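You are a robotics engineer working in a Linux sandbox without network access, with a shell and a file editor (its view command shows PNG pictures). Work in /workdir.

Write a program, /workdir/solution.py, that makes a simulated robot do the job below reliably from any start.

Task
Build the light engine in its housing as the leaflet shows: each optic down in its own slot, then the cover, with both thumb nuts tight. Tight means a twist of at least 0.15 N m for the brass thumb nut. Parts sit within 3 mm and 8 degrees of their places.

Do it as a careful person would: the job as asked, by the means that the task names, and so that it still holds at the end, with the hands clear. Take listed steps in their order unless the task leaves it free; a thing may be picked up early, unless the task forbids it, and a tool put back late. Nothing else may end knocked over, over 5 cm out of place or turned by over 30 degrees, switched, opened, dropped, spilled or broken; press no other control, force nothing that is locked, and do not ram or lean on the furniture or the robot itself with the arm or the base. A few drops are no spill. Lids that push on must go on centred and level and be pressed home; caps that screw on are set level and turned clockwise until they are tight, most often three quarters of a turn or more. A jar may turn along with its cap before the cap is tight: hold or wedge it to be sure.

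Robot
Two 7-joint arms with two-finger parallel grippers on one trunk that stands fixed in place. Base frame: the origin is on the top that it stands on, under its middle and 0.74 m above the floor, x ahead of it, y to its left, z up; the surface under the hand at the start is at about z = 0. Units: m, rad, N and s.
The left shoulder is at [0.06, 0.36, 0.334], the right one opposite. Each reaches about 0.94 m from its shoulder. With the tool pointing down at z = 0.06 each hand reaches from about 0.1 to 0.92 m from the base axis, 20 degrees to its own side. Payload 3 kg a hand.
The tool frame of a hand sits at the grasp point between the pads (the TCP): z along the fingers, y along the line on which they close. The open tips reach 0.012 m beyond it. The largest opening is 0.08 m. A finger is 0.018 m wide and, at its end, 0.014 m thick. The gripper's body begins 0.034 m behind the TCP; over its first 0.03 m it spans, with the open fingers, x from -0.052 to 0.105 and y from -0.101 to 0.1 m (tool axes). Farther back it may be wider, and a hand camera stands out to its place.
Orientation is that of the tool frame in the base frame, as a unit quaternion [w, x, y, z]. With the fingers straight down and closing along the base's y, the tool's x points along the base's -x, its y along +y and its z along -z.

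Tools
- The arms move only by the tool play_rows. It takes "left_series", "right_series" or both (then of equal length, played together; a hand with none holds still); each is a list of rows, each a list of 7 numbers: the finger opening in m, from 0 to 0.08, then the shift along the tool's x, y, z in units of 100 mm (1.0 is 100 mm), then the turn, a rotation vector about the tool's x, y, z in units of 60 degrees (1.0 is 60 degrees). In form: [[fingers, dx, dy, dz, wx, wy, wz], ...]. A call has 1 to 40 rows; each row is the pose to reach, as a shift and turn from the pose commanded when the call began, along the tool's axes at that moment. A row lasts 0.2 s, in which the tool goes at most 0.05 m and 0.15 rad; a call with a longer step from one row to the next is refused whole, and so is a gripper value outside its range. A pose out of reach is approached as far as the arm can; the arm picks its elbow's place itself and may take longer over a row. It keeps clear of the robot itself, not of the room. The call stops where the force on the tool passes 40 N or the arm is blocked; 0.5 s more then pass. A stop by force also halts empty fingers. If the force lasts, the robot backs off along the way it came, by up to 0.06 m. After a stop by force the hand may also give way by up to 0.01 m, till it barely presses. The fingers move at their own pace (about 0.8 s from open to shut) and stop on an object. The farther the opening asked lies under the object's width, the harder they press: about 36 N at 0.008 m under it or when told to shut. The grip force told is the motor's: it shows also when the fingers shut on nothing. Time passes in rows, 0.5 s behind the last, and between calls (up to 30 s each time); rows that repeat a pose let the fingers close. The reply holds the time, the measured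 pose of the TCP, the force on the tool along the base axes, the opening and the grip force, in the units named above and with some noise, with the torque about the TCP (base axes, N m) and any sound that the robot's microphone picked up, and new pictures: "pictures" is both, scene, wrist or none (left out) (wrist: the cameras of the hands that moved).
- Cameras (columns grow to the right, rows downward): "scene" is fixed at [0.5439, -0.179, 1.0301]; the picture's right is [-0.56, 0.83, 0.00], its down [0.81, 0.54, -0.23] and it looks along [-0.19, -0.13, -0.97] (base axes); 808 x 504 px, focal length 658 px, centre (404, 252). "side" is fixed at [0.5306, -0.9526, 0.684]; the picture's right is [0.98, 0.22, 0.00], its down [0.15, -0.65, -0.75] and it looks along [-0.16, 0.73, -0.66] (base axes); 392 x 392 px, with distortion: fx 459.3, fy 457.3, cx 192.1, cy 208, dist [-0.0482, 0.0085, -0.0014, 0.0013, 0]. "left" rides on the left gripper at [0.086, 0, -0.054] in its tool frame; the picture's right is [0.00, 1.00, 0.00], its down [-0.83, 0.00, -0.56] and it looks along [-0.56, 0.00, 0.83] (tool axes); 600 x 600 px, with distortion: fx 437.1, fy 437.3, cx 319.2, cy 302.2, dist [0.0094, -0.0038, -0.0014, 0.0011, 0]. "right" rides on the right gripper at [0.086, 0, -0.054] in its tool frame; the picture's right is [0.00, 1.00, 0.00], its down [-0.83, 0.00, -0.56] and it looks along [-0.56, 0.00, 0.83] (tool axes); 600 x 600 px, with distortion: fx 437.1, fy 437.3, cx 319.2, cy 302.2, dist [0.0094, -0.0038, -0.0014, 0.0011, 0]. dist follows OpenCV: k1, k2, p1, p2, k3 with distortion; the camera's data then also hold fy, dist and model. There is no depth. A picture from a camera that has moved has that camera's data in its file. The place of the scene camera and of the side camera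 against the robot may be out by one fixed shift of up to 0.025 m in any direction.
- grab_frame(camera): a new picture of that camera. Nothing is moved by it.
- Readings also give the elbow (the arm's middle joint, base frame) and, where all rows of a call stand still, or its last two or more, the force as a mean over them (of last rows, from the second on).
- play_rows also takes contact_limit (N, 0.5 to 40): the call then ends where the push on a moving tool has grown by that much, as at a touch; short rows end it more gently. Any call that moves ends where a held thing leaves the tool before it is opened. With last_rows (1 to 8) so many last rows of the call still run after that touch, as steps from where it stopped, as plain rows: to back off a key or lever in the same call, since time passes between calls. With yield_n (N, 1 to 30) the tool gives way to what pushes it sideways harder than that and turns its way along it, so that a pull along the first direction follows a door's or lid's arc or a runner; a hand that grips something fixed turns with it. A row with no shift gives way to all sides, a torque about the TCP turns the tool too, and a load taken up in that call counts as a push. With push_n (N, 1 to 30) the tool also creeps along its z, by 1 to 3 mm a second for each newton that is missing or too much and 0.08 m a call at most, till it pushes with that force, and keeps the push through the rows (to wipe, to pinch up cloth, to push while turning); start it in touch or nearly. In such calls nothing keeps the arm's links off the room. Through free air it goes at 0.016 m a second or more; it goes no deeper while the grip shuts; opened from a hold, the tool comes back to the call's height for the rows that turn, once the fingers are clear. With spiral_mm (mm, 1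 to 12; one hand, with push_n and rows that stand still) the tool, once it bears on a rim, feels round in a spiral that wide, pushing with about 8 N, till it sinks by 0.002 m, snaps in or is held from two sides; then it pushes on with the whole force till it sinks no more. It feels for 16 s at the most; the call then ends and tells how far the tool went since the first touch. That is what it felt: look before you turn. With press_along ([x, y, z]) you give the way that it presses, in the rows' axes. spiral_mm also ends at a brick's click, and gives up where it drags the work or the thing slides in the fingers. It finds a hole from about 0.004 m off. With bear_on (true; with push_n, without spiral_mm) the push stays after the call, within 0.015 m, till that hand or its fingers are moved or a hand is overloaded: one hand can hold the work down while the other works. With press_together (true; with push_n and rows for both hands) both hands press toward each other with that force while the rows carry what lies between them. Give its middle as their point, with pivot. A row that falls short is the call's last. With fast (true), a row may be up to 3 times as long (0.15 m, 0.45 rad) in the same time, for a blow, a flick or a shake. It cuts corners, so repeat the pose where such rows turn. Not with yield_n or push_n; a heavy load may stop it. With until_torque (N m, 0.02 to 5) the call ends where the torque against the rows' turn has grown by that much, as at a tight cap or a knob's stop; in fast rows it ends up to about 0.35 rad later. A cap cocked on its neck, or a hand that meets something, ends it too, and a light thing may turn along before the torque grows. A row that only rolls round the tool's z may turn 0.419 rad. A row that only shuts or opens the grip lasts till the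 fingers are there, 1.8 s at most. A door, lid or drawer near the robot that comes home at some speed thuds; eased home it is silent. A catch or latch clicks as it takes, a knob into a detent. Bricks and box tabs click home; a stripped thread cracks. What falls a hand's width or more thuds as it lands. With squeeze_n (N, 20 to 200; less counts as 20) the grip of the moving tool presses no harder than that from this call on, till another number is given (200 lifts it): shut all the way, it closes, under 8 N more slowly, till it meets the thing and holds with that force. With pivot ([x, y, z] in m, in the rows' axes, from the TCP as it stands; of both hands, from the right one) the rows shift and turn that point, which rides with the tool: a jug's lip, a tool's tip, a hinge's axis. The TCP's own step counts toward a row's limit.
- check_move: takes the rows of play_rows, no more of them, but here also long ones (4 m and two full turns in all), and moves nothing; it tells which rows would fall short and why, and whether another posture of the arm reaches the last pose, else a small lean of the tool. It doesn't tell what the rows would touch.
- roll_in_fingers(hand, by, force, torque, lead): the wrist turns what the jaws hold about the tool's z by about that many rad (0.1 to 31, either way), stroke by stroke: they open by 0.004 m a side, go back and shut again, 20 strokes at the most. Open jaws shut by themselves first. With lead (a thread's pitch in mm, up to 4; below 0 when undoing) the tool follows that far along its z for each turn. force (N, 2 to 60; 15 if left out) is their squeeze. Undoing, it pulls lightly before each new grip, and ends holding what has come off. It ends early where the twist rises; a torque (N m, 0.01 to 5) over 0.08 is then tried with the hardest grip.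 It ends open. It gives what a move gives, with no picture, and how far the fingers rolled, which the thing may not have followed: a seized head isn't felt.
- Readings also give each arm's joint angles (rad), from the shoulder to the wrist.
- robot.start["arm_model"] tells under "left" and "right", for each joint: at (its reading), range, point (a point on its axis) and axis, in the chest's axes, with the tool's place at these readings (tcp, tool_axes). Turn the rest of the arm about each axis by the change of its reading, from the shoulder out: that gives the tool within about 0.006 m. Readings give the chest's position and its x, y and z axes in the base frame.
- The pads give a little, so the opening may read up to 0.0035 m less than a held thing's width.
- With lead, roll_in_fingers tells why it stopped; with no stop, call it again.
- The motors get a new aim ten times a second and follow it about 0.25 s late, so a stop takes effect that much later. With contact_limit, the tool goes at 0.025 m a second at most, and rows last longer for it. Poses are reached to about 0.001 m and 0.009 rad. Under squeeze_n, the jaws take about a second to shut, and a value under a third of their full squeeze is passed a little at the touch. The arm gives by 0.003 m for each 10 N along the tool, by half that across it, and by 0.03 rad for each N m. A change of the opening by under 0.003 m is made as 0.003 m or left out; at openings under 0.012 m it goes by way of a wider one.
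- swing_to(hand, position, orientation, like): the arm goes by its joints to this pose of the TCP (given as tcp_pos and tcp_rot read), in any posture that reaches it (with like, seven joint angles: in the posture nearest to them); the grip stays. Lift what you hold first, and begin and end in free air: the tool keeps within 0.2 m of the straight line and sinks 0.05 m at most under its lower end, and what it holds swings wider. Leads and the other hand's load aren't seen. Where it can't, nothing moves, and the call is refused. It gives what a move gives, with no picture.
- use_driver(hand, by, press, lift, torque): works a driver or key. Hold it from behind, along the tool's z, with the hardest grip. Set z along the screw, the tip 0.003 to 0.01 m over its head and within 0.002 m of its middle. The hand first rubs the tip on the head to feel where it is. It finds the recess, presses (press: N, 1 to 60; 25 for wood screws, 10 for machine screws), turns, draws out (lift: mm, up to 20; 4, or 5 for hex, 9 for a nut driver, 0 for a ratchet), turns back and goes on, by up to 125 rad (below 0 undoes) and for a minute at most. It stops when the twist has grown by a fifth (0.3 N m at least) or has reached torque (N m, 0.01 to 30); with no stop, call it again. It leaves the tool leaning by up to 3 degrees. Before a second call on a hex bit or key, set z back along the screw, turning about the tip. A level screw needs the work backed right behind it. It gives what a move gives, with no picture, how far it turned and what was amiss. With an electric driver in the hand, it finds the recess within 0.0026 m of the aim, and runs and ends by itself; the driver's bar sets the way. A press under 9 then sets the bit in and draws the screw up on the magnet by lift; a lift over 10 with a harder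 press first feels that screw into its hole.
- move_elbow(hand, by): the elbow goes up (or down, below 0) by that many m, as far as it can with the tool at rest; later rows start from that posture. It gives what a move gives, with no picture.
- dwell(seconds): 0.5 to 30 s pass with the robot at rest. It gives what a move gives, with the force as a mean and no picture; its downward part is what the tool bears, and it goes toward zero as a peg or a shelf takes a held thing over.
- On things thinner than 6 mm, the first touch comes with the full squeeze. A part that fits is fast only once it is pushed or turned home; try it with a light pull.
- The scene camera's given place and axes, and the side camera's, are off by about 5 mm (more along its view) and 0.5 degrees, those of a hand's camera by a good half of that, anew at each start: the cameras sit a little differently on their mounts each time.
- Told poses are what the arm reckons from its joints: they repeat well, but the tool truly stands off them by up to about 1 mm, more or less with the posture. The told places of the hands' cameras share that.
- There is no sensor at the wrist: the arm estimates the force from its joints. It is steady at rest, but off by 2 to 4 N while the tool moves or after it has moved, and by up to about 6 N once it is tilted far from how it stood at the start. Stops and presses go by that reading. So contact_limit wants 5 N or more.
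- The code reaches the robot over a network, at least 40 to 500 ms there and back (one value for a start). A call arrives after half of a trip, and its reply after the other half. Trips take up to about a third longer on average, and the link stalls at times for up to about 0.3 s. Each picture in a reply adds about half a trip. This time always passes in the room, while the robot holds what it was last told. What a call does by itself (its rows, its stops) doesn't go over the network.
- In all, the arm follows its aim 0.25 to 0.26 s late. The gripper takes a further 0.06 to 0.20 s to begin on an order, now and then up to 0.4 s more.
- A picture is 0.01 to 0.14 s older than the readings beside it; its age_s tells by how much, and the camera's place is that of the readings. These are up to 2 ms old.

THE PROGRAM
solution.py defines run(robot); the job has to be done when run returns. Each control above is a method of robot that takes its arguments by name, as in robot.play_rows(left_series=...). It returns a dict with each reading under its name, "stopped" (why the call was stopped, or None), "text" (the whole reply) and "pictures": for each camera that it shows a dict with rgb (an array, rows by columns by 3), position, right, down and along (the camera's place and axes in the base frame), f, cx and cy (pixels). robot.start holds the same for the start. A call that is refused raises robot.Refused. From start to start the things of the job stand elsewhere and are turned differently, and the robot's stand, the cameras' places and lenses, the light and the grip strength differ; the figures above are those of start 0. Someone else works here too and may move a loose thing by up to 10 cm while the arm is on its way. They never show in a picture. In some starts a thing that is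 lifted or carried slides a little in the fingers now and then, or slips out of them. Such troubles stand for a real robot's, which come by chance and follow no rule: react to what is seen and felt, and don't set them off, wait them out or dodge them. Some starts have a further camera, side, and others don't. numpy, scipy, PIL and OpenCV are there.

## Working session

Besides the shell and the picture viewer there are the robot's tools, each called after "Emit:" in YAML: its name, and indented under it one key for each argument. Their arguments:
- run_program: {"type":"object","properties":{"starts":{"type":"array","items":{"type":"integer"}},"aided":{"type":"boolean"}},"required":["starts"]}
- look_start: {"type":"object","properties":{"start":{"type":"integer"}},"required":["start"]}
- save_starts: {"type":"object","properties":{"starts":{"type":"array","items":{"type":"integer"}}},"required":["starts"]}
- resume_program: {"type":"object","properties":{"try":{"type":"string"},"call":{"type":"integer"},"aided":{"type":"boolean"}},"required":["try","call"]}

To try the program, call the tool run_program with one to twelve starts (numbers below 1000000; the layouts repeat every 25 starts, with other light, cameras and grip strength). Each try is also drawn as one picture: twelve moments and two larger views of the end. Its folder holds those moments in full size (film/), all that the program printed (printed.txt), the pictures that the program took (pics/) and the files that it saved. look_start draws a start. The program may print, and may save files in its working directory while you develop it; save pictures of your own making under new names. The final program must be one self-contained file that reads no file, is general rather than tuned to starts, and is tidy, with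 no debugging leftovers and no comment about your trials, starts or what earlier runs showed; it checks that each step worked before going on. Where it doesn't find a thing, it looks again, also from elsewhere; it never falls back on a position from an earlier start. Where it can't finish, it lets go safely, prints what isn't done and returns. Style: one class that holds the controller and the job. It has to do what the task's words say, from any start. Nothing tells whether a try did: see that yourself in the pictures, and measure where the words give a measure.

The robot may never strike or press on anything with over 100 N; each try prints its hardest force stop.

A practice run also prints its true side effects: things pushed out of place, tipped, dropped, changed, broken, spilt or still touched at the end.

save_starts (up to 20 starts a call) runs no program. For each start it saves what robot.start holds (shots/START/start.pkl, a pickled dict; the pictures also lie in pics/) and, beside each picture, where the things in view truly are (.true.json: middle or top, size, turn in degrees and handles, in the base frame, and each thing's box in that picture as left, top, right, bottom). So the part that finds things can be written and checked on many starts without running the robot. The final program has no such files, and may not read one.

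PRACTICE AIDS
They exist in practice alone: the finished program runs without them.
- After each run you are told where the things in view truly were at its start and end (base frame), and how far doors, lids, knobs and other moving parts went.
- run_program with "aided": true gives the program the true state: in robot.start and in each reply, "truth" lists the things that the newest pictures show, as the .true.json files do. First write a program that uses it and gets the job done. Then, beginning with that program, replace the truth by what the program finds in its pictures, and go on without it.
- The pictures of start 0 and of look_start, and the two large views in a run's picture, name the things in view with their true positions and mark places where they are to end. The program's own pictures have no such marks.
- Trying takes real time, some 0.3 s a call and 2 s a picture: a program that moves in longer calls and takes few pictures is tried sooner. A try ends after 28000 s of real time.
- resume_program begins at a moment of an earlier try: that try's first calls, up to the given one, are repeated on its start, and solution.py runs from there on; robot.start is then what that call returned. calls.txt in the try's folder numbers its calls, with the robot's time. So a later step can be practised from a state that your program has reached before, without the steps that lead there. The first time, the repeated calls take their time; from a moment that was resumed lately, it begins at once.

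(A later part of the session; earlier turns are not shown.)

```bash
cd /workdir && cat src/f_job.py | head -420
```

```text
    # -------- finding what is lost

    @staticmethod
    def lose(part, *guesses):
        """Strikes a part off the map; the guesses are poses to try first, the likeliest in front."""
        part.guesses, part.pose, part.holder, part.place = list(guesses), None, None, None

    def look_round(self, target, range_, twists):
        """Takes up to three pictures of a point from different sides."""
        wishes = [(range_, 10, twist) for twist in twists]
        wishes += [(range_ + 60, CAMERA_TILT, 0), (range_ + 130, 10, -60), (range_ + 130, 10, 60)]
        arms, views = sorted(self.arms, key=lambda arm: arm is not self.active), []
        for arm, wish in product(arms, wishes):
            poses = [pose for pose in self.view_poses(arm, target, *wish)
                     if all(distance(pose @ HAND_CAMERA, view.frame) > 50 for view in views)]
            if poses and len(views) < 2:
                self.calibrate(arm)
            if arm.calibrated:
                views += filter(None, [self.look_from(arm, poses)])
            if len(views) == 3:
                break
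        return views

    def sight_rack(self, views):
        found = fit(views, self.form_of(self.rack), self.rack.pose, (2, 2, .5, 0, 0, 1),
                    self.clutter(self.rack, *self.riders(self.rack)))
        log("rack", found.support, found.count, found.pose)  #DEV
        if found.count > 150:
            self.put(self.rack, found.pose if found.support > .55 else None)

    def unexplained(self, views):
        """The views without what the map accounts for."""
        filled = self.clutter(self.housing, self.rack, *(part for part in self.parts if part.name == "cover"))
        return [masked(view, joined([filled, view.robot]), self.clutter()) for view in views]

    def examine(self, part, centre):
        """Seeks a part, lying any way, round a spot; a find has to hold in three more pictures."""
        form, range_ = part.form, 200 + .6 * np.ptp(part.form.points)
        views = self.look_round(centre, range_, (-100, 0, 100))
        if views and self.rack.pose is not None:
            self.sight_rack(views)
        views, covered = self.unexplained(views), joined([self.clutter(), self.body(*self.arms)])
        guesses = [pose for pose in part.guesses if norm((pose[:3, 3] - centre)[:2]) < 200]
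        found = settle(views, form, guesses, covered)
        if views and found.share < .75:
            found = settle(views, form, guesses + any_poses(views, form, centre, covered), covered)
            log("candidate", part.name, len(views), found.share, found.proof, found.pose)  #DEV
            if found.share > .45:
                closer = self.look_round(carry(found.pose, form.middle), range_ - 40, (130, 40, -50))
                views += self.unexplained(closer)
                found = settle(views, form, [found.pose], covered)
        log("examined", part.name, len(views), found.share, found.proof, found.pose)  #DEV
        if convincing(form, found) and found.proof > 15:
            level_barrel = part.name == "objective" and abs(found.pose[2, 2]) > .9
            self.put_found(part, right_way_up(views, form, found.pose) if level_barrel else found.pose)

    def put_found(self, part, pose):
        """Enters a part into the map: in its holder or a slot if it sits there, else as it lies."""
        if part.name in PLATES and "panel" not in part.name and part.guesses:
            pose = top_foremost(part.form, pose, part.guesses[0])
        if not part.form.period:
            pose = pose @ turn("z", np.degrees(np.arctan2(-pose[2, 0], pose[2, 1])))
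        flat = [laid(part.form, pose, height) for height in SURFACES]
        part.pose = next((rest for rest in flat if sits_at(part, pose, rest)), pose)
        has_holder = part.home is not None and self.rack.pose is not None
        if has_holder and sits_at(part, pose, self.rack.pose @ part.home):
            part.pose, part.holder = self.rack.pose @ part.home, part.home
        for name, place in self.undone():
            if name == part.name != "nut" and sits_at(part, pose, self.housing.pose @ place):
                part.pose, part.place = self.housing.pose @ place, place
        part.exact = True

    def find(self, thing):
        """Seeks a thing where it was last, then from high up, then spot by spot from close by."""
        last = thing.guesses[0] if thing.guesses else self.housing.pose
        x, y, _ = carry(inv(self.housing.pose) @ last, thing.form.middle)
        steps = sorted(product(range(-1000, 1001, 200), repeat=2), key=norm)
        spots = [carry(self.housing.pose, (x + dx, y + dy, 15)) for dx, dy in steps
                 if thing is not self.rack and (dx == dy == 0 or -680 < x + dx < 520 and -260 < y + dy < 340)]
        if spots and thing.guesses:
            self.examine(thing, spots[0])
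        if thing.pose is None:
            self.search(last[:3, 3])
            if thing.pose is not None and thing.guesses:
                spots.insert(0, carry(thing.pose, thing.form.middle))
                self.lose(thing, *thing.guesses, thing.pose)
        for spot in spots:
            if thing.pose is None:
                self.examine(thing, spot)
        if thing.pose is None:
            raise LookupError(f"the {thing.name} is not to be found")

    # -------- planning

    def takes(self, part, pose, grips, leeway=0.0):
        """Those grips with which an arm can get at a part in a pose, each with its cost."""
        for arm in self.arms:
            gap_at, twist = self.room(arm, part, *self.arms), polar(arm, arm.pose)[3]
            bother = 10 * (arm is not self.active) + 30 * (not arm.calibrated)
            for grip in grips:
                tool = pose @ grip.pose
                cost = bother + grip.cost + effort(arm, tool, grip.width + 6, gap_at, leeway)
                if cost < np.inf:
                    cost += sum(4 + 10 * (angle(tool, failed.tool) < 10)
                                for failed in self.failures if failed.arm is arm)
                    yield Record(cost=cost + .01 * abs(polar(arm, tool)[3] - twist),
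                                 arm=arm, part=part, grip=grip, tool=tool, gap_at=gap_at)

    def within(self, take):
        """Tells whether a take differs from all those that proved to be beyond reach."""
        return all(angle(other.tool, take.tool) + distance(other.tool, take.tool) >= 10
                   for other in self.beyond if other.arm is take.arm)

    def options(self, takes, goals):
        """The takes, each with the two goals at which it can leave the part most easily."""
        fitting = (take for take in filter(self.within, takes)
                   if goals and above_table(goals[0] @ take.grip.pose, take.grip.width + 6))
        for take in islice(fitting, 150):
            arm, grip = take.arm, take.grip
            # A nut is best set on with the wrist in the middle of its range, ready to roll.
            wrist, weight = (0, .1) if take.part.name == "nut" else (polar(arm, take.tool)[3:], .03)
            costs = [take.cost + effort(arm, goal @ grip.pose, grip.width + 6, take.gap_at)
                     + weight * norm(polar(arm, goal @ grip.pose)[3:] - wrist) for goal in goals]
            for index in np.argsort(costs)[:2]:
                if costs[index] < np.inf:
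                    yield Record(**{**vars(take), "cost": costs[index], "goal": goals[index]})

    def plan(self, takes, goals):
        """The easiest option that has free ways to the part and on to its goal, with reach to spare."""
        tried = []
        for plan in filter(self.within, sorted(self.options(takes, goals), key=lambda option: option.cost)):
            arm, part, grip, take, put = plan.arm, plan.part, plan.grip, plan.tool, plan.goal @ plan.grip.pose
            if len(tried) == 20 or any(angle(other.tool, take) + angle(other.goal, plan.goal) < 10
                                       for other in tried if other.arm is arm):
                continue
            self.take_over(arm)
            gap_at = self.room(arm, part)
            ready, clear = take @ shift(z=-STAND_OFF), put @ shift(z=-STAND_OFF)
            lifted, hover = shift(z=LIFT) @ take, shift(z=LIFT) @ put
            legs = [self.way_to(arm, ready), between(ready, take), *around(take), between(take, lifted)]
            if not self.in_reach(arm, *legs):
                self.beyond.append(plan)
                continue
            tried.append(plan)
            legs += [route(arm, lifted, hover, lambda pose: gap_at(pose, grip.width, part, inv(grip.pose))),
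                     between(hover, put), *around(put), between(put, clear)]
            if self.in_reach(arm, *legs):
                log("option", arm.side, part.name, plan.cost, ps(grip.pose), grip.width, polar(arm, take).round().astype(int).tolist(), polar(arm, put).round().astype(int).tolist())  #DEV
                plan.way = legs[0]
                plan.spare = 24 if min(gap_at(take, grip.width + wider) for wider in (6, 24)) > 6 else 6
                plan.spare = plan.spare if above_table(take, grip.width + plan.spare) else 6
                return plan
        return None

    def free_spots(self, part, rest):
        """Places on the bench, handy for an arm, each with the part's poses that fit there."""
        others = joined([self.clutter(part), self.body(*self.arms), self.bounds()])
        spots = carry(self.housing.pose, list(product(range(-420, 301, 30), range(-180, 241, 30), [0])))
        ranked = []
        for x, y, _ in spots:
            awkward = min(abs(norm((x, y) - arm.shoulder[:2]) - 480) for arm in self.arms)
            free = clearance((shift(x, y, 30)[None], np.full((1, 3), 5)), others, 70)
            ranked.append((.1 * norm((x, y) - self.housing.pose[:2, 3]) + .2 * awkward - free, x, y))
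        chosen = [part.pose[:2, 3]]
        for _, *spot in sorted(ranked):
            if all(norm(np.subtract(spot, other)) > 70 for other in chosen) and len(chosen) < 10:
                poses = [level(*spot, 0, yaw) @ rest for yaw in range(0, 360, 30)]
                poses = [pose for pose in poses if clearance(boxes_of(part.form, pose), others) > 15]
                if poses:
                    chosen.append(spot)
                    yield poses

    def shifts(self, part, grips, aims, leeway=0.0):
        """Plans that move a part to a free spot; each aim is a way to lie and a test for the pose."""
        takes = sorted(self.takes(part, part.pose, grips, leeway), key=lambda take: take.cost)
        log("takes", part.name, leeway, len(takes))  #DEV
        for rest, serves in aims if takes else ():
            for end in tipped(part.form, rest):
                if any(above_table(end @ take.grip.pose, take.grip.width + 6) for take in takes):
                    for poses in self.free_spots(part, rest):
                        yield self.plan(takes, [pose @ inv(rest) @ end for pose in poses if serves(pose)])

    def aims(self, part, goals):
        """How to leave a part on the bench: fit to be built in, fit to be stood up, or just in the open."""
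        upright, *lying = rests_of(part.form)
        yield upright, lambda pose: any(self.options(self.takes(part, pose, firm_grips(part.name)), goals))
        if slant(part.pose) > 30:
            ends = tipped(part.form, upright)
            for rest in lying:
                grips = [grip for grip in loose_grips(part.form, rest)
                         if any(above_table(end @ grip.pose, grip.width + 6) for end in ends)]
                yield rest, lambda pose: any(self.takes(part, pose, grips))
            yield from ((rest, np.any) for rest in lying)

    def clearing(self, part, pose, others):
        """Plans that take away those of the other parts that are near a pose of a part."""
        gaps = [(clearance(boxes_of(other.form, other.pose), boxes_of(part.form, pose), 100), other)
                for other in without(others, [part]) if other.pose is not None]
        for gap, other in sorted(gaps, key=lambda pair: pair[0]):
            if gap < 100:
                yield from self.shifts(other, loose_grips(other.form, other.pose),
                                       [(rest, np.any) for rest in rests_of(other.form)])

    def detours(self, part, goals):
        """Plans that bring a part nearer to being built in, the most direct ones first."""
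        loose = [other for other in self.parts if other.place is None]
        if not any(self.takes(part, goals[0], firm_grips(part.name))):
            yield from self.clearing(part, goals[0], loose)
        grips = loose_grips(part.form, part.pose)
        yield from self.shifts(part, grips, self.aims(part, goals))
        yield from self.clearing(part, part.pose, loose)
        grips += rough_grips(part.form, part.pose)
        rough = (plan for leeway in (0, 2.5)
                 for plan in self.shifts(part, grips, [(grounded(part.form, part.pose), np.any)], leeway))
        built_in = [other for other in without(self.parts, loose) if other.name in PLATES]
        undoing = self.clearing(part, part.pose, built_in)
        yield from chain(rough, undoing) if len(self.failures) < 4 else chain(undoing, rough)

    def plan_step(self, part, place):
        """Plans to build a part in, or else a move on the bench that leads up to that."""
        goals, self.beyond = likes_of(part, self.housing.pose @ place), []
        plan = slant(part.pose) < 2 and self.plan(self.takes(part, part.pose, firm_grips(part.name)), goals)
        if plan:
            return plan, True
        for plan in filter(None, self.detours(part, goals)):
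            return plan, False
        self.lose(part, part.pose)
        raise RuntimeError(f"no hand can get at the {part.name}")

    # -------- handling

    def approach(self, plan):
        """Goes to the part, makes sure that it is where the plan has it and measures it anew."""
        arm, part, expected = plan.arm, plan.part, plan.part.pose
        arm.gap = 80.0
        if not self.follow(arm, plan.way):
            raise RuntimeError(f"the arm was stopped on its way to the {part.name}")
        view = self.look(arm)
        if part.holder is not None:
            self.sight_rack([view])
        if part.pose is not None:
            aside, about = (.4, .7) if part.exact else (3, 3)
            slack = (aside, aside, 0, 0, 0, about if part.form.period else 0)
            found = fit([view], part.form, part.pose, slack, self.clutter(part))
            log("locate", part.name, found.support, found.count, found.pose, inv(part.pose) @ found.pose)  #DEV
            if found.support > (.35 if part.exact else .5):
                part.pose = found.pose
            elif found.count > 25 or not part.exact:
                self.lose(part, expected)
        if part.pose is None or distance(part.pose, expected) > 6:
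            raise RuntimeError(f"the {part.name} is not where it was")

    def take(self, plan):
        arm, part, grip = plan.arm, plan.part, plan.grip
        tool = part.pose @ grip.pose
        self.set_gap(arm, grip.width + plan.spare)
        self.glide(arm, tool @ shift(z=-26))
        if self.glide(arm, tool, 3, contact_limit=TOUCH) or distance(arm.pose, tool) < 2.5:
            self.set_gap(arm, 0, squeeze_n=SQUEEZE)
        log("gripped", arm.opening, arm.force, inv(tool) @ arm.pose)  #DEV
        if not grip.least - 3 < arm.opening < grip.width + 1.5:
            self.let_go(arm, grip.width + plan.spare)
            self.lose(part, part.pose)
            raise RuntimeError(f"the fingers did not close on the {part.name}")
        off = step_of(inv(arm.pose) @ tool) * (1, 0, 1, 0, 1, 0)
        arm.load, arm.held, arm.width = part, nudge(off) @ inv(grip.pose), min(arm.opening, grip.least)
        part.holder, part.exact = None, False

    def bring(self, plan):
        """Lifts the part that has been taken and carries it over its goal."""
        arm, name = plan.arm, plan.part.name
        if not self.glide(arm, shift(z=LIFT) @ arm.pose, 5, contact_limit=2 * TOUCH) and arm.touched:
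            raise RuntimeError(f"the {name} does not come free")
        if not any(self.travel(arm, shift(z=LIFT) @ plan.goal @ plan.grip.pose) for _ in range(2)):
            raise RuntimeError(f"the arm was stopped while it carried the {name}")

    def let_go(self, arm, gap):
        arm.load = arm.held = None
        self.set_gap(arm, gap)
        self.glide(arm, arm.pose @ shift(z=-STAND_OFF), 12)

    def lower(self, arm, goal, rim):
        """Lets the load down on its goal until it touches; gives the height that is left."""
        tool = goal @ inv(arm.held)
        for _ in range(3):
            poses = between(arm.pose, shift(z=arm.pose[2, 3] - tool[2, 3]) @ tool, 2)
            for height, pace in ((rim + 2, 2.5), (rim - 3, 1.2), (3, 2.5), (-1, .9)):
                if -1 <= height < poses[-1][2, 3] - tool[2, 3]:
                    poses += between(poses[-1], shift(z=height) @ tool, pace)
            self.play(arm, poses, contact_limit=TOUCH)
            *aside, height = (arm.pose - tool)[:3, 3]
            log("lowered", height, inv(tool) @ arm.pose, arm.force, arm.joints[:4])  #DEV
            if norm(aside) < 2.5 and (arm.touched or height < 1.5):
                return height
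            self.glide(arm, shift(z=5) @ arm.pose, 6)
        raise RuntimeError(f"the arm does not get the {arm.load.name} to its place")

    def wiggle(self, arm, radius):
        """Presses the load down lightly while moving it in small circles."""
        rock = radius * 21 / max(21, arm.load.form.points[:, 0].max())
        centre = shift(*arm.pose[:3, 3])
        rows = np.arange(12)
        ring = zip(radius * np.cos(1.05 * rows), radius * np.sin(1.05 * rows), rock * np.sin(.6 * rows))
        poses = [centre @ level(x, y, 0, yaw) @ inv(centre) @ arm.pose for x, y, yaw in ring]
        self.play(arm, poses + [arm.pose], push_n=6, press_along=(-arm.pose[2, :3]).tolist())

    def feel_rim(self, arm, goal, depth):
        """Sets the load on the rim beside its place; that tells how far it has slid in the fingers."""
        self.glide(arm, shift(z=LIFT) @ goal @ inv(arm.held), 6)
        height = self.lower(arm, goal @ shift(y=3.2), depth)
        self.glide(arm, shift(z=5) @ arm.pose, 6)
        return height

    def sight_place(self, arm, goal):
        """Corrects a goal in the housing by how the housing shows from just above it."""
        covered = joined([self.clutter(self.housing), boxes_of(arm.load.form, arm.pose @ arm.held)])
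        found = fit([self.look(arm)], HOUSING, self.housing.pose, (.8, .8, .5, 0, 0, .15), covered)
        log("housing", found.support, found.count, inv(goal) @ found.pose @ inv(self.housing.pose) @ goal)  #DEV
        return found.pose @ inv(self.housing.pose) @ goal if found.support > .6 else goal

    def insert(self, arm, goal):
        """Lowers the load into its place, feeling round where it meets the rim."""
        name, depth = arm.load.name, KINDS[arm.load.name].depth
        rim = height = self.lower(arm, goal, depth)
        for radius in (1, 1.2, 0, 1, 1.7, 2.4, None):
            if height < min(2.5, depth / 2) or rim - height > max(depth - 4.5, depth / 2):
                return
            if radius is None:
                raise RuntimeError(f"the {name} does not go into its place")
            if radius:
                self.wiggle(arm, radius)
            else:
                rim = self.feel_rim(arm, goal, depth)
            height = self.lower(arm, goal, depth)

    def tighten(self, arm, seat):
        """Runs a nut down its stud until, on the cover, it has twice withstood the fingers.

        Either the twist rises to the torque, or the firm fingers roll on and the nut sinks no more.
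        """
        nut, height, stands, yaw = arm.load, THREAD_HEIGHT, 0, yaw_of(arm.pose @ DOWN)
        nut.pose, arm.load, arm.held = seat, None, None
        for turns in (.5, *[4.9] * 7):
            reply = self.note(self.robot.roll_in_fingers(
                hand=arm.side, by=2 * np.pi * turns, lead=THREAD_PITCH, force=20, torque=TORQUE))
            arm.gap, due = arm.opening, THREAD_PITCH * reply["fingers rolled"] / (2 * np.pi)
            found = fit([self.look(arm)], nut.form, seat @ shift(z=height), (1, 1, 2, 0, 0, 0), joined([]))
            before, height = height, found.pose[2, 3] - seat[2, 3]
            log("nut", found.support, found.count, inv(seat) @ found.pose, inv(seat) @ arm.pose, arm.joints)  #DEV
            if found.support < .5:
                raise RuntimeError("the nut is not on its stud")
            stalled = due > 1 and before - height < due / 3
            stands += height < 3 and (stalled or "rose to the torque" in str(reply["stopped"]))
            centred = level(*seat[:2, 3], found.pose[2, 3] + NUT_PINCH, yaw) @ DOWN
            self.glide(arm, centred, 3, contact_limit=TOUCH)
            self.raise_elbow(arm)
            if stands == 2:
                return
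        raise RuntimeError("the nut does not get tight")

    def set_down(self, arm, goal):
        """Lets the load down on the bench; a touch that comes early has to come again."""
        if self.lower(arm, goal, 0) > 2:
            self.lower(arm, goal, 0)

    def set_aside(self, plan):
        """Gets rid of a load gently: on a free spot of the bench, or else right where it is."""
        arm, part = plan.arm, plan.part
        self.glide(arm, shift(z=LIFT) @ arm.pose, 5, contact_limit=2 * TOUCH)
        rest = max(rests_of(part.form), key=lambda pose: pose[2, :3] @ (arm.pose @ arm.held)[2, :3])
        for poses in () if arm.touched else self.free_spots(part, rest):
            for option in self.options([plan], poses):
                if self.travel(arm, shift(z=LIFT) @ option.goal @ plan.grip.pose):
                    self.set_down(arm, option.goal)
                    return
        self.glide(arm, shift(z=-arm.pose[2, 3]) @ arm.pose, 2.5, contact_limit=TOUCH)

    def check_seat(self, views, part):
        """Looks whether a part sits in its place; if that is in doubt, it counts as lost."""
        sway = min(3, 200 / np.ptp(part.form.points))
        found = fit(views, part.form, part.pose, (1.5, 1.5, 3, sway, sway, sway), self.clutter(part))
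        log("seat", part.name, len(views), found.support, found.share, found.count, inv(part.pose) @ found.pose)  #DEV
        if not (convincing(part.form, found) and sits_at(part, found.pose, part.pose)):
            self.lose(part, part.pose)

    def build_in(self, arm, goal):
        seat = self.sight_place(arm, goal)
        if arm.load.name == "nut":
            self.insert(arm, seat @ shift(z=THREAD_HEIGHT))
            self.tighten(arm, seat)
        else:
            self.insert(arm, seat)

    def move(self, plan, leave):
        """Takes a part, carries it to the plan's goal and leaves it there; the hand ends empty."""
        arm, part = plan.arm, plan.part
        self.approach(plan)
        origin = part.pose
        try:
            self.take(plan)
            if part.name != "nut" or distance(origin, plan.goal) > THREAD_HEIGHT + 1:
                self.bring(plan)
            leave(arm, plan.goal)
        except (RuntimeError, self.robot.Refused):
            if part.pose is not None:
                with suppress(RuntimeError, self.robot.Refused):
                    if arm.load:
                        self.set_aside(plan)
                below = sunk(part.form, arm.pose @ inv(plan.grip.pose), self.clutter(part))
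                self.lose(part, below, origin, plan.goal)
                self.let_go(arm, max(arm.gap, plan.grip.width + 6))
            raise
        part.pose = plan.goal
        self.let_go(arm, max(arm.gap, plan.grip.width + 6))

    # -------- the job

    def advance(self, part, place):
        """Builds a part in, or brings it a step nearer to that."""
        self.unwind(self.active)
```

```bash
cd /workdir && sed -n 420,500p src/f_job.py && cat src/e_ctrl.py
```

```text
        self.unwind(self.active)
        plan, final = self.plan_step(part, place)
        arm = plan.arm
        if not arm.calibrated:
            self.calibrate(arm)
            return
        self.failures.append(plan)
        self.move(plan, self.build_in if final else self.set_down)
        self.failures.pop()
        if not final:
            self.lose(plan.part, laid(plan.part.form, plan.goal))
            return
        part.place = place
        if part.name != "nut":
            twist, views = polar(arm, arm.pose)[3], [self.look(arm)]
            middle, range_ = carry(part.pose, part.form.middle), 140 + .7 * np.ptp(part.form.points)
            views += filter(None, [self.look_at(arm, middle, range_, 10, twist - np.copysign(70, twist))])
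            self.check_seat(views, part)

    def undone(self):
        return [(name, place) for name, place in STEPS if all(part.place is not place for part in self.parts)]

    def do_step(self, name, place):
        self.failures, trouble = [], f"the {name} was moved too often"
        for _ in range(ATTEMPTS):
            try:
                snap(self)  #DEV
                spare = [part for part in self.parts if part.name == name and part.place is None]
                spare.sort(key=lambda part: (part.holder is not None, part.pose is None))
                for thing in self.missing():
                    wanted = thing.guesses or thing is self.rack or spare and thing is spare[0]
                    if wanted and thing.pose is None:
                        self.find(thing)
                if any(part.place is place for part in self.parts):
                    return
                if spare[0].pose is not None and spare[0].place is None:
                    self.advance(spare[0], place)
            except (RuntimeError, self.robot.Refused) as setback:
                log("SETBACK", setback)  #DEV
                trouble = setback
        raise RuntimeError(trouble)

    def inspect(self):
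        """Looks over all the optics once more."""
        views = self.look_round(carry(self.housing.pose, (-60, 30, 30)), 330, (-100, 0, 100))
        for part in self.parts:
            if views and part.place is not None:
                self.check_seat(views, part)

    def survey(self):
        self.find_housing()
        self.find_leaflet()
        self.calibrate(self.main)
        self.search(carry(self.housing.pose, (-60, 190, 0)))
        for t in self.things:  #DEV
            if t.holder is None: log("MAP", t.name, t.pose)  #DEV

    def build(self):
        try:
            self.survey()
            for step in STEPS[:OPTICS]:
                log("STEP", step[0])  #DEV
                self.do_step(*step)
            self.inspect()
            for step in self.undone():
                log("STEP", step[0])  #DEV
                self.do_step(*step)
        except (RuntimeError, LookupError, self.robot.Refused) as trouble:
            log("GAVEUP", _tb.format_exc())  #DEV
            print(f"Stopped: {trouble}. Not done: {', '.join(name for name, _ in self.undone())}.")
        else:
            print("All optics sit in their slots, the cover is on and both thumb nuts are tight.")
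        with suppress(self.robot.Refused):
            if self.active:
                self.park(self.active)


def run(robot):
    LightEngineBuilder(robot).build()
# ---------------------------------------------------------------- controller and job

TOUCH, SQUEEZE, TORQUE = 9.0, 40.0, .27
ATTEMPTS = 16


def without(items, ignored):
    return [item for item in items if all(item is not other for other in ignored)]


class LightEngineBuilder:
    """Keeps a map of the bench, drives the arms through it and does the leaflet's steps."""

    def __init__(self, robot):
        self.robot = robot
        self.arms = [self.new_arm(side) for side in ("left", "right")]
        self.main = self.active = None
        self.failures, self.beyond = [], []
        self.housing = self.new_thing("housing", HOUSING)
        self.rack = self.new_thing("rack", RACK)
        self.leaflet = self.new_thing("leaflet", LEAFLET)
        self.parts = [self.new_thing(name, KINDS[name].shape, holder) for name, holder in HOLDERS]
        self.parts += [self.new_thing(name, KINDS[name].shape)
                       for name in ("cover", "objective", "prism", "nut", "nut")]
        self.things = [self.housing, self.leaflet, self.rack, *self.parts]
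        self.note(robot.start)

    def new_arm(self, side):
        model = self.robot.start["arm_model"][side]
        x, y, _ = np.subtract(model["tcp"], model["point"][0])
        return Record(side=side, plain=unrolled(model["at"]), bearing=np.degrees(np.arctan2(y, x)),
                      gap=80.0, touched=False, load=None, held=None, width=0.0, least_reach=0.0,
                      error=np.eye(4), table=None, calibrated=False,
                      shoulder=1000 * np.add(self.robot.start["chest position"], model["point"][0]),
                      twist=np.degrees(np.mean(model["range"][6])) * np.sign(model["axis"][6][2]))

    @staticmethod
    def new_thing(name, form, holder=None):
        """pose is None while the thing is not found; place is set once it is built in."""
        return Record(name=name, form=form, home=holder, holder=holder, pose=None, place=None,
                      exact=holder is not None, guesses=[])

    # -------- the map

    def clutter(self, *ignored):
        things = without(self.things, [*ignored, *(arm.load for arm in self.arms)])
        return joined(boxes_of(thing.form, thing.pose) for thing in things if thing.pose is not None)

    def body(self, *ignored):
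        return joined([boxes_of(MAST, np.eye(4)),
                       *(boxes_of(ARM_BASE, shift(*arm.shoulder[:2])) for arm in self.arms),
                       *(arm_boxes(arm, arm.pose, 80, arm.elbow) for arm in without(self.arms, ignored))])

    def bounds(self):
        return joined([] if self.housing.pose is None else [boxes_of(OUT_OF_BOUNDS, self.housing.pose)])

    def room(self, arm, *ignored):
        """Gives a function that tells the least gap around the arm and its load at a pose."""
        lost = [boxes_of(thing.form, thing.guesses[0]) for thing in self.missing() if thing.guesses]
        things, body = joined([self.clutter(*ignored), self.bounds(), *lost]), self.body(arm, *ignored)

        def gap_at(pose, gap, load=None, held=None):
            frames, halves = boxes_of(hand_shape(gap), pose)
            loads = [boxes_of(load.form, shift(z=-sag) @ pose @ held) for sag in (0, SLIDE) if load]
            hand = joined([(frames, halves), *loads])
            return min(clearance(joined([hand, link_boxes(arm, pose)]), things, 15),
                       clearance(hand, body, 18) - 3, lowest(hand[0][FINGER_BOXES:], hand[1][FINGER_BOXES:]))

        return gap_at

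    # -------- moving

    def note(self, reply):
        for arm in self.arms:
            w, *xyz = reply[f"{arm.side}_tcp_rot"]
            arm.pose = shift(*1000 * np.array(reply[f"{arm.side}_tcp_pos"]))
            arm.pose[:3, :3] = Rotation.from_quat([*xyz, w]).as_matrix()
            arm.opening = 1000 * reply[f"{arm.side}_finger_gap"]
            arm.elbow = 1000 * np.array(reply[f"{arm.side}_elbow"])
            arm.joints = reply[f"{arm.side}_joint angles"]
            arm.force = np.array(reply[f"{arm.side}_wrist_force"])  #DEV
        return reply

    @staticmethod
    def series(arm, poses):
        rows, spin = [], np.zeros(3)
        for pose in poses:
            step = step_of(inv(arm.pose) @ pose)
            spin = min(step[3:], step[3:] - 360 * unit(step[3:]), key=lambda same: norm(same - spin))
            rows.append(np.r_[arm.gap / 1000, step[:3] / 100, spin / 60].tolist())
        return {f"{arm.side}_series": rows}

    def play(self, arm, poses, **options):
        """Runs through the poses and comes to rest; tells whether nothing stopped the arm."""
        for first in range(0, len(poses), 30):
            some = poses[first:first + 30]
            rows = between(arm.pose, some[0]) + some[1:] + some[-1:]
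            stopped = self.note(self.robot.play_rows(**self.series(arm, rows), **options))["stopped"] or ""
            arm.touched = "as much as was asked" in stopped or "passed its limit" in stopped
            if arm.load and (arm.opening < max(arm.width - 3.5, 1) or "left the tool" in stopped):
                lost, arm.load = arm.load, None
                raise RuntimeError(f"the {lost.name} slipped out of the fingers")
            if "on something outside" in stopped:
                self.raise_elbow(arm)
            if stopped:
                return False
        return True

    def raise_elbow(self, arm):
        if norm(arm.elbow - posture(arm, arm.pose).elbow) > 60:
            log("elbow", arm.side, arm.joints, norm(arm.elbow - posture(arm, arm.pose).elbow), carry(inv(self.housing.pose), arm.elbow) if self.main else 0)  #DEV
            with suppress(self.robot.Refused):
                self.note(self.robot.move_elbow(hand=arm.side, by=.2))
            log("raised", arm.joints, norm(arm.elbow - posture(arm, arm.pose).elbow), arm.opening)  #DEV

    def swing(self, arm, joints):
        """Changes an arm's posture to the one nearest to the joint angles; the tool ends where it is."""
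        with suppress(self.robot.Refused):
            self.note(self.robot.swing_to(
                hand=arm.side, position=(arm.pose[:3, 3] / 1000).tolist(), like=joints,
                orientation=np.roll(Rotation.from_matrix(arm.pose[:3, :3]).as_quat(), 1).tolist()))

    def unroll(self, arm):
        """In free air, hands the roll of an upright upper arm over to the shoulder's first joint."""
        if abs(arm.joints[2]) > .5 and norm(arm.elbow - posture(arm, arm.pose).elbow) < 70:
            gap_at = self.room(arm)
            if all(gap_at(shift(z=-sag) @ arm.pose, 80, arm.load, arm.held) >= 15 for sag in (0, 30, 60)):
                log("unroll", arm.joints, polar(arm, arm.pose), _N.t); before = arm.pose  #DEV
                self.swing(arm, unrolled(arm.joints))
                log("unrolled", arm.joints, inv(before) @ arm.pose, _N.t, arm.opening)  #DEV

    def follow(self, arm, way):
        """Runs along a way; the arm next to the wall goes in short stretches and keeps its elbow up."""
        if arm is self.main:
            return self.play(arm, way)
        while way:
            room = clearance((shift(*arm.elbow)[None], np.ones((1, 3))), self.bounds(), 200)
            rows = int(np.clip((room - 50) / 30, 1, 5))
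            if not self.play(arm, way[:rows]):
                return False
            if self.main: _N.wall = max(getattr(_N, "wall", 0), carry(inv(self.housing.pose), arm.elbow)[1])  #DEV
            way = way[rows:]
            self.raise_elbow(arm)
            self.unroll(arm)
        return True

    def glide(self, arm, goal, pace=20.0, **options):
        return self.play(arm, between(arm.pose, goal, pace), **options)

    def set_gap(self, arm, gap, **options):
        arm.gap = float(np.clip(gap, 0, 80))
        self.play(arm, [arm.pose] * 2, **options)

    def in_reach(self, arm, *legs):
        """Asks the robot whether it can follow these lists of poses."""
        if not all(legs):
            return False
        every = sum(map(len, legs)) // (38 - len(legs)) + 1
        poses = [pose for leg in legs for pose in leg[::-every][::-1]]
        try:
            return "fall short" not in self.robot.check_move(**self.series(arm, poses))["text"]
        except self.robot.Refused:
            return False

    def way_to(self, arm, goal):
        gap_at = self.room(arm)
        return route(arm, arm.pose, goal, lambda pose: gap_at(pose, round(arm.opening), arm.load, arm.held))

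    def travel(self, arm, goal):
        way = self.way_to(arm, goal)
        return self.in_reach(arm, way) and self.follow(arm, way) and distance(arm.pose, goal) < 8

    def unwind(self, arm):
        """Brings an arm whose elbow has wandered round back to its plain posture."""
        if abs(arm.joints[2]) < 1 and norm(arm.elbow - posture(arm, arm.pose).elbow) < 130:
            return
        log("unwind", arm.joints, arm.elbow - posture(arm, arm.pose).elbow)  #DEV
        self.raise_elbow(arm)
        if self.travel(arm, from_polar(arm, (arm.bearing, 420, 380, -arm.twist, 0, 0))):
            self.swing(arm, arm.plain)
        log("unwound", arm.joints)  #DEV

    def park(self, arm):
        """Takes an arm up and as far to its own side as the bounds allow."""
        gap_at = self.room(arm)
        for bearing, radius in product(np.sign(arm.shoulder[1]) * np.arange(60, -90, -10), (460, 330)):
            goal = from_polar(arm, (bearing, radius, 560, -arm.twist, 0, 0))
            if gap_at(goal, 80) >= 15 and (distance(arm.pose, goal) < 8 or self.travel(arm, goal)):
                return

    def take_over(self, arm):
        if self.active is not arm:
            self.active = arm
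            self.park(self.other(arm))

    def other(self, arm):
        return self.arms[arm is self.arms[0]]

    # -------- seeing

    def view_of(self, picture, arm=None):
        told = shift(*1000 * np.array(picture["position"]))
        axes = np.transpose([picture["right"], picture["down"], picture["along"]])
        told[:3, :3] = Rotation.from_matrix(axes).as_matrix()
        view = Record(image=np.asarray(picture["rgb"], np.float32), told=told, frame=told,
                      fx=picture["f"], fy=picture.get("fy", picture["f"]), cx=picture["cx"], cy=picture["cy"],
                      dist=picture.get("dist", [0] * 5), robot=self.body(arm))
        view.mask = np.zeros(view.image.shape[:2], np.float32)
        if arm:
            frames, halves = boxes_of(hand_shape(round(arm.opening)), arm.pose)
            view.robot = joined([view.robot, (frames[:FINGER_BOXES], halves[:FINGER_BOXES])])
            view.frame = told @ arm.error
        view.table = table_colour(view, joined([view.robot, self.clutter(), self.bounds()]))
        if arm:
            arm.table = view.table = view.table if arm.table is None else arm.table
        return view

    def look(self, arm):
        return self.view_of(self.robot.grab_frame(camera=arm.side)["pictures"][arm.side], arm)

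    def view_poses(self, arm, target, range_, tilt=CAMERA_TILT, twist=None):
        """Free poses that look at a point, those nearest to the wished tilt and twist first."""
        twist = polar(arm, arm.pose)[3] if twist is None else twist
        gap_at, choices = self.room(arm), []
        for heading, lean in product(range(0, 360, 30), (0, -17, 17, -34)):
            pose = camera_pose(target, heading, tilt + lean, range_)
            safe = self.leaflet.pose is not None or pose[2, 3] > 290
            if safe and strain(arm, pose) < .5 and gap_at(pose, 80) >= 15:
                cost = abs(polar(arm, pose)[3] - twist) + 4 * abs(lean) + 100 * strain(arm, pose)
                choices.append((cost, pose))
        return [pose for _, pose in sorted(choices, key=lambda choice: choice[0])]

    def look_from(self, arm, poses):
        for pose in poses[:5]:
            self.take_over(arm)
            if self.travel(arm, pose):
                return self.look(arm)
        return None

    def look_at(self, arm, *wish):
        return self.look_from(arm, self.view_poses(arm, *wish))

    def seek(self, view, thing, centre, radius):
        """Seeks a thing that stands on the bench; if the picture shows it, the map is updated."""
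        form, covered, best = self.form_of(thing), self.clutter(thing, *self.riders(thing)), 0
        slack = (4, 4, 0, 0, 0, 3 if form.period else 0)
        guesses = detect(view, form, centre, radius, joined([covered, view.robot, self.bounds()]))
        for (likeness, pose), flip in product(guesses, (0, 180) if thing.name == "objective" else (0,)):
            if likeness > .4:
                found = fit([view], form, pose @ turn("z", flip), slack, covered)
                log("seek", thing.name, likeness, found.support, found.count, ps(found.pose))  #DEV
                if found.support > .55 and found.support + likeness > max(best, 1.3):
                    best = found.support + likeness
                    self.put(thing, found.pose)
        return best > 0

    def riders(self, thing):
        return [part for part in self.parts if thing is self.rack and part.holder is not None]

    def form_of(self, thing):
        loads = [piece for part in self.riders(thing) for piece in plate_solids(part.name, part.holder)]
        return shape(thing.form.solids + loads) if loads else thing.form

    def put(self, thing, pose):
        thing.pose, thing.exact = pose, False
        for part in self.riders(thing):
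            part.pose = None if pose is None else pose @ part.holder

    def missing(self):
        return [thing for thing in self.things if thing.pose is None and thing.holder is None]

    def search(self, near):
        """Looks over the bench, beginning near a point, until nothing is missing."""
        spots = carry(self.housing.pose, [(x, y, 0) for x in (-600, -340, -80, 180) for y in (-110, 190)])
        for spot in sorted(spots, key=lambda spot: norm(spot - near)):
            if not self.missing():
                return
            view = self.look_at(self.main, spot, 470) or self.look_at(self.other(self.main), spot, 470)
            for thing in self.missing() if view else ():
                self.seek(view, thing, spot, 300)

    def find_housing(self):
        for arm in self.arms:
            self.travel(arm, from_polar(arm, (polar(arm, arm.pose)[0], 330, 560, -arm.twist, 0, 0)))
        middle = np.array([350.0, 0, 0])
        for camera in ("scene", "side"):
            if camera in self.robot.start["pictures"]:
                view = self.view_of(self.robot.grab_frame(camera=camera)["pictures"][camera])
                if self.seek(view, self.housing, middle, 600):
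                    break
        else:
            if not any(self.seek(self.look(arm), self.housing, middle, 600) for arm in self.arms):
                raise RuntimeError("the housing is not to be seen")
        self.main = min(self.arms, key=lambda arm: norm(arm.shoulder - self.housing.pose[:3, 3]))
        self.other(self.main).least_reach = 290.0
        middle = carry(self.housing.pose, HOUSING.middle)
        for twist in (None, -60, 60):
            view = self.look_at(self.main, middle, 470, CAMERA_TILT, twist)
            if view and self.seek(view, self.housing, middle, 120):
                return
        raise RuntimeError("the housing does not show from nearby")

    def find_leaflet(self):
        views = []
        for twist in (0, -60, 60):
            for spot in carry(self.housing.pose, [(-170, 170, 0), (130, 170, 0)]):
                views += filter(None, [self.look_at(self.main, spot, 470, 17, twist)])
            if views:
                guess = detect_leaflet(views, self.housing.pose)
                found = fit(views, LEAFLET, guess, (5, 5, 3, 0, 0, 1.5), self.clutter())
                log("leaflet", len(views), found.support, found.count, inv(self.housing.pose) @ found.pose)  #DEV
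                if found.support > .4:
                    self.leaflet.pose = found.pose
                    return
        raise RuntimeError("the leaflet is not to be seen")

    def calibrate(self, arm):
        """Finds how the hand's camera sits on its mount, from views all round the housing."""
        if arm.calibrated:
            return
        doubt = np.array([3, 3, 4, .3, .3, .3, 30, 30, 1, .1, .1, 3])
        start, errors, matches = self.housing.pose, np.zeros(12), []

        def misses(guess):
            mount, pose = nudge(guess[:6]), start @ nudge(guess[6:])
            offsets = [(project(m.view, carry(pose, m.points), m.view.told @ mount) - m.pixels) * m.normals
                       for m in matches]
            return np.concatenate([guess / doubt, .5 * np.concatenate(offsets).sum(axis=1)])

        for twist, tilt, range_ in ((-110, 10, 300), (-110, 0, 180), (-45, 34, 200), (0, 0, 180),
                                    (45, 34, 280), (110, 0, 180), (110, 30, 220)):
            view = self.look_at(arm, carry(start, (-20, 40, FLOOR)), range_, tilt, twist)
            if not view:
                continue
            slack = (1, 1, 1, .3, .3, .3) if len(matches) > 3 else (3, 3, 3, .3, .3, .7)
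            found = fit([view], HOUSING, start @ nudge(errors[6:]), slack, self.clutter(self.housing))
            if found.support > .6:
                matches += found.matches
                errors = least_squares(misses, errors).x
                arm.error = nudge(errors[:6])
            log("cal", found.support, found.count, errors, 2 * np.std(misses(errors)))  #DEV
        if len(matches) < 3:
            raise RuntimeError("the housing does not show clearly from close by")
        self.housing.pose, arm.calibrated = start @ nudge(errors[6:]), True
```

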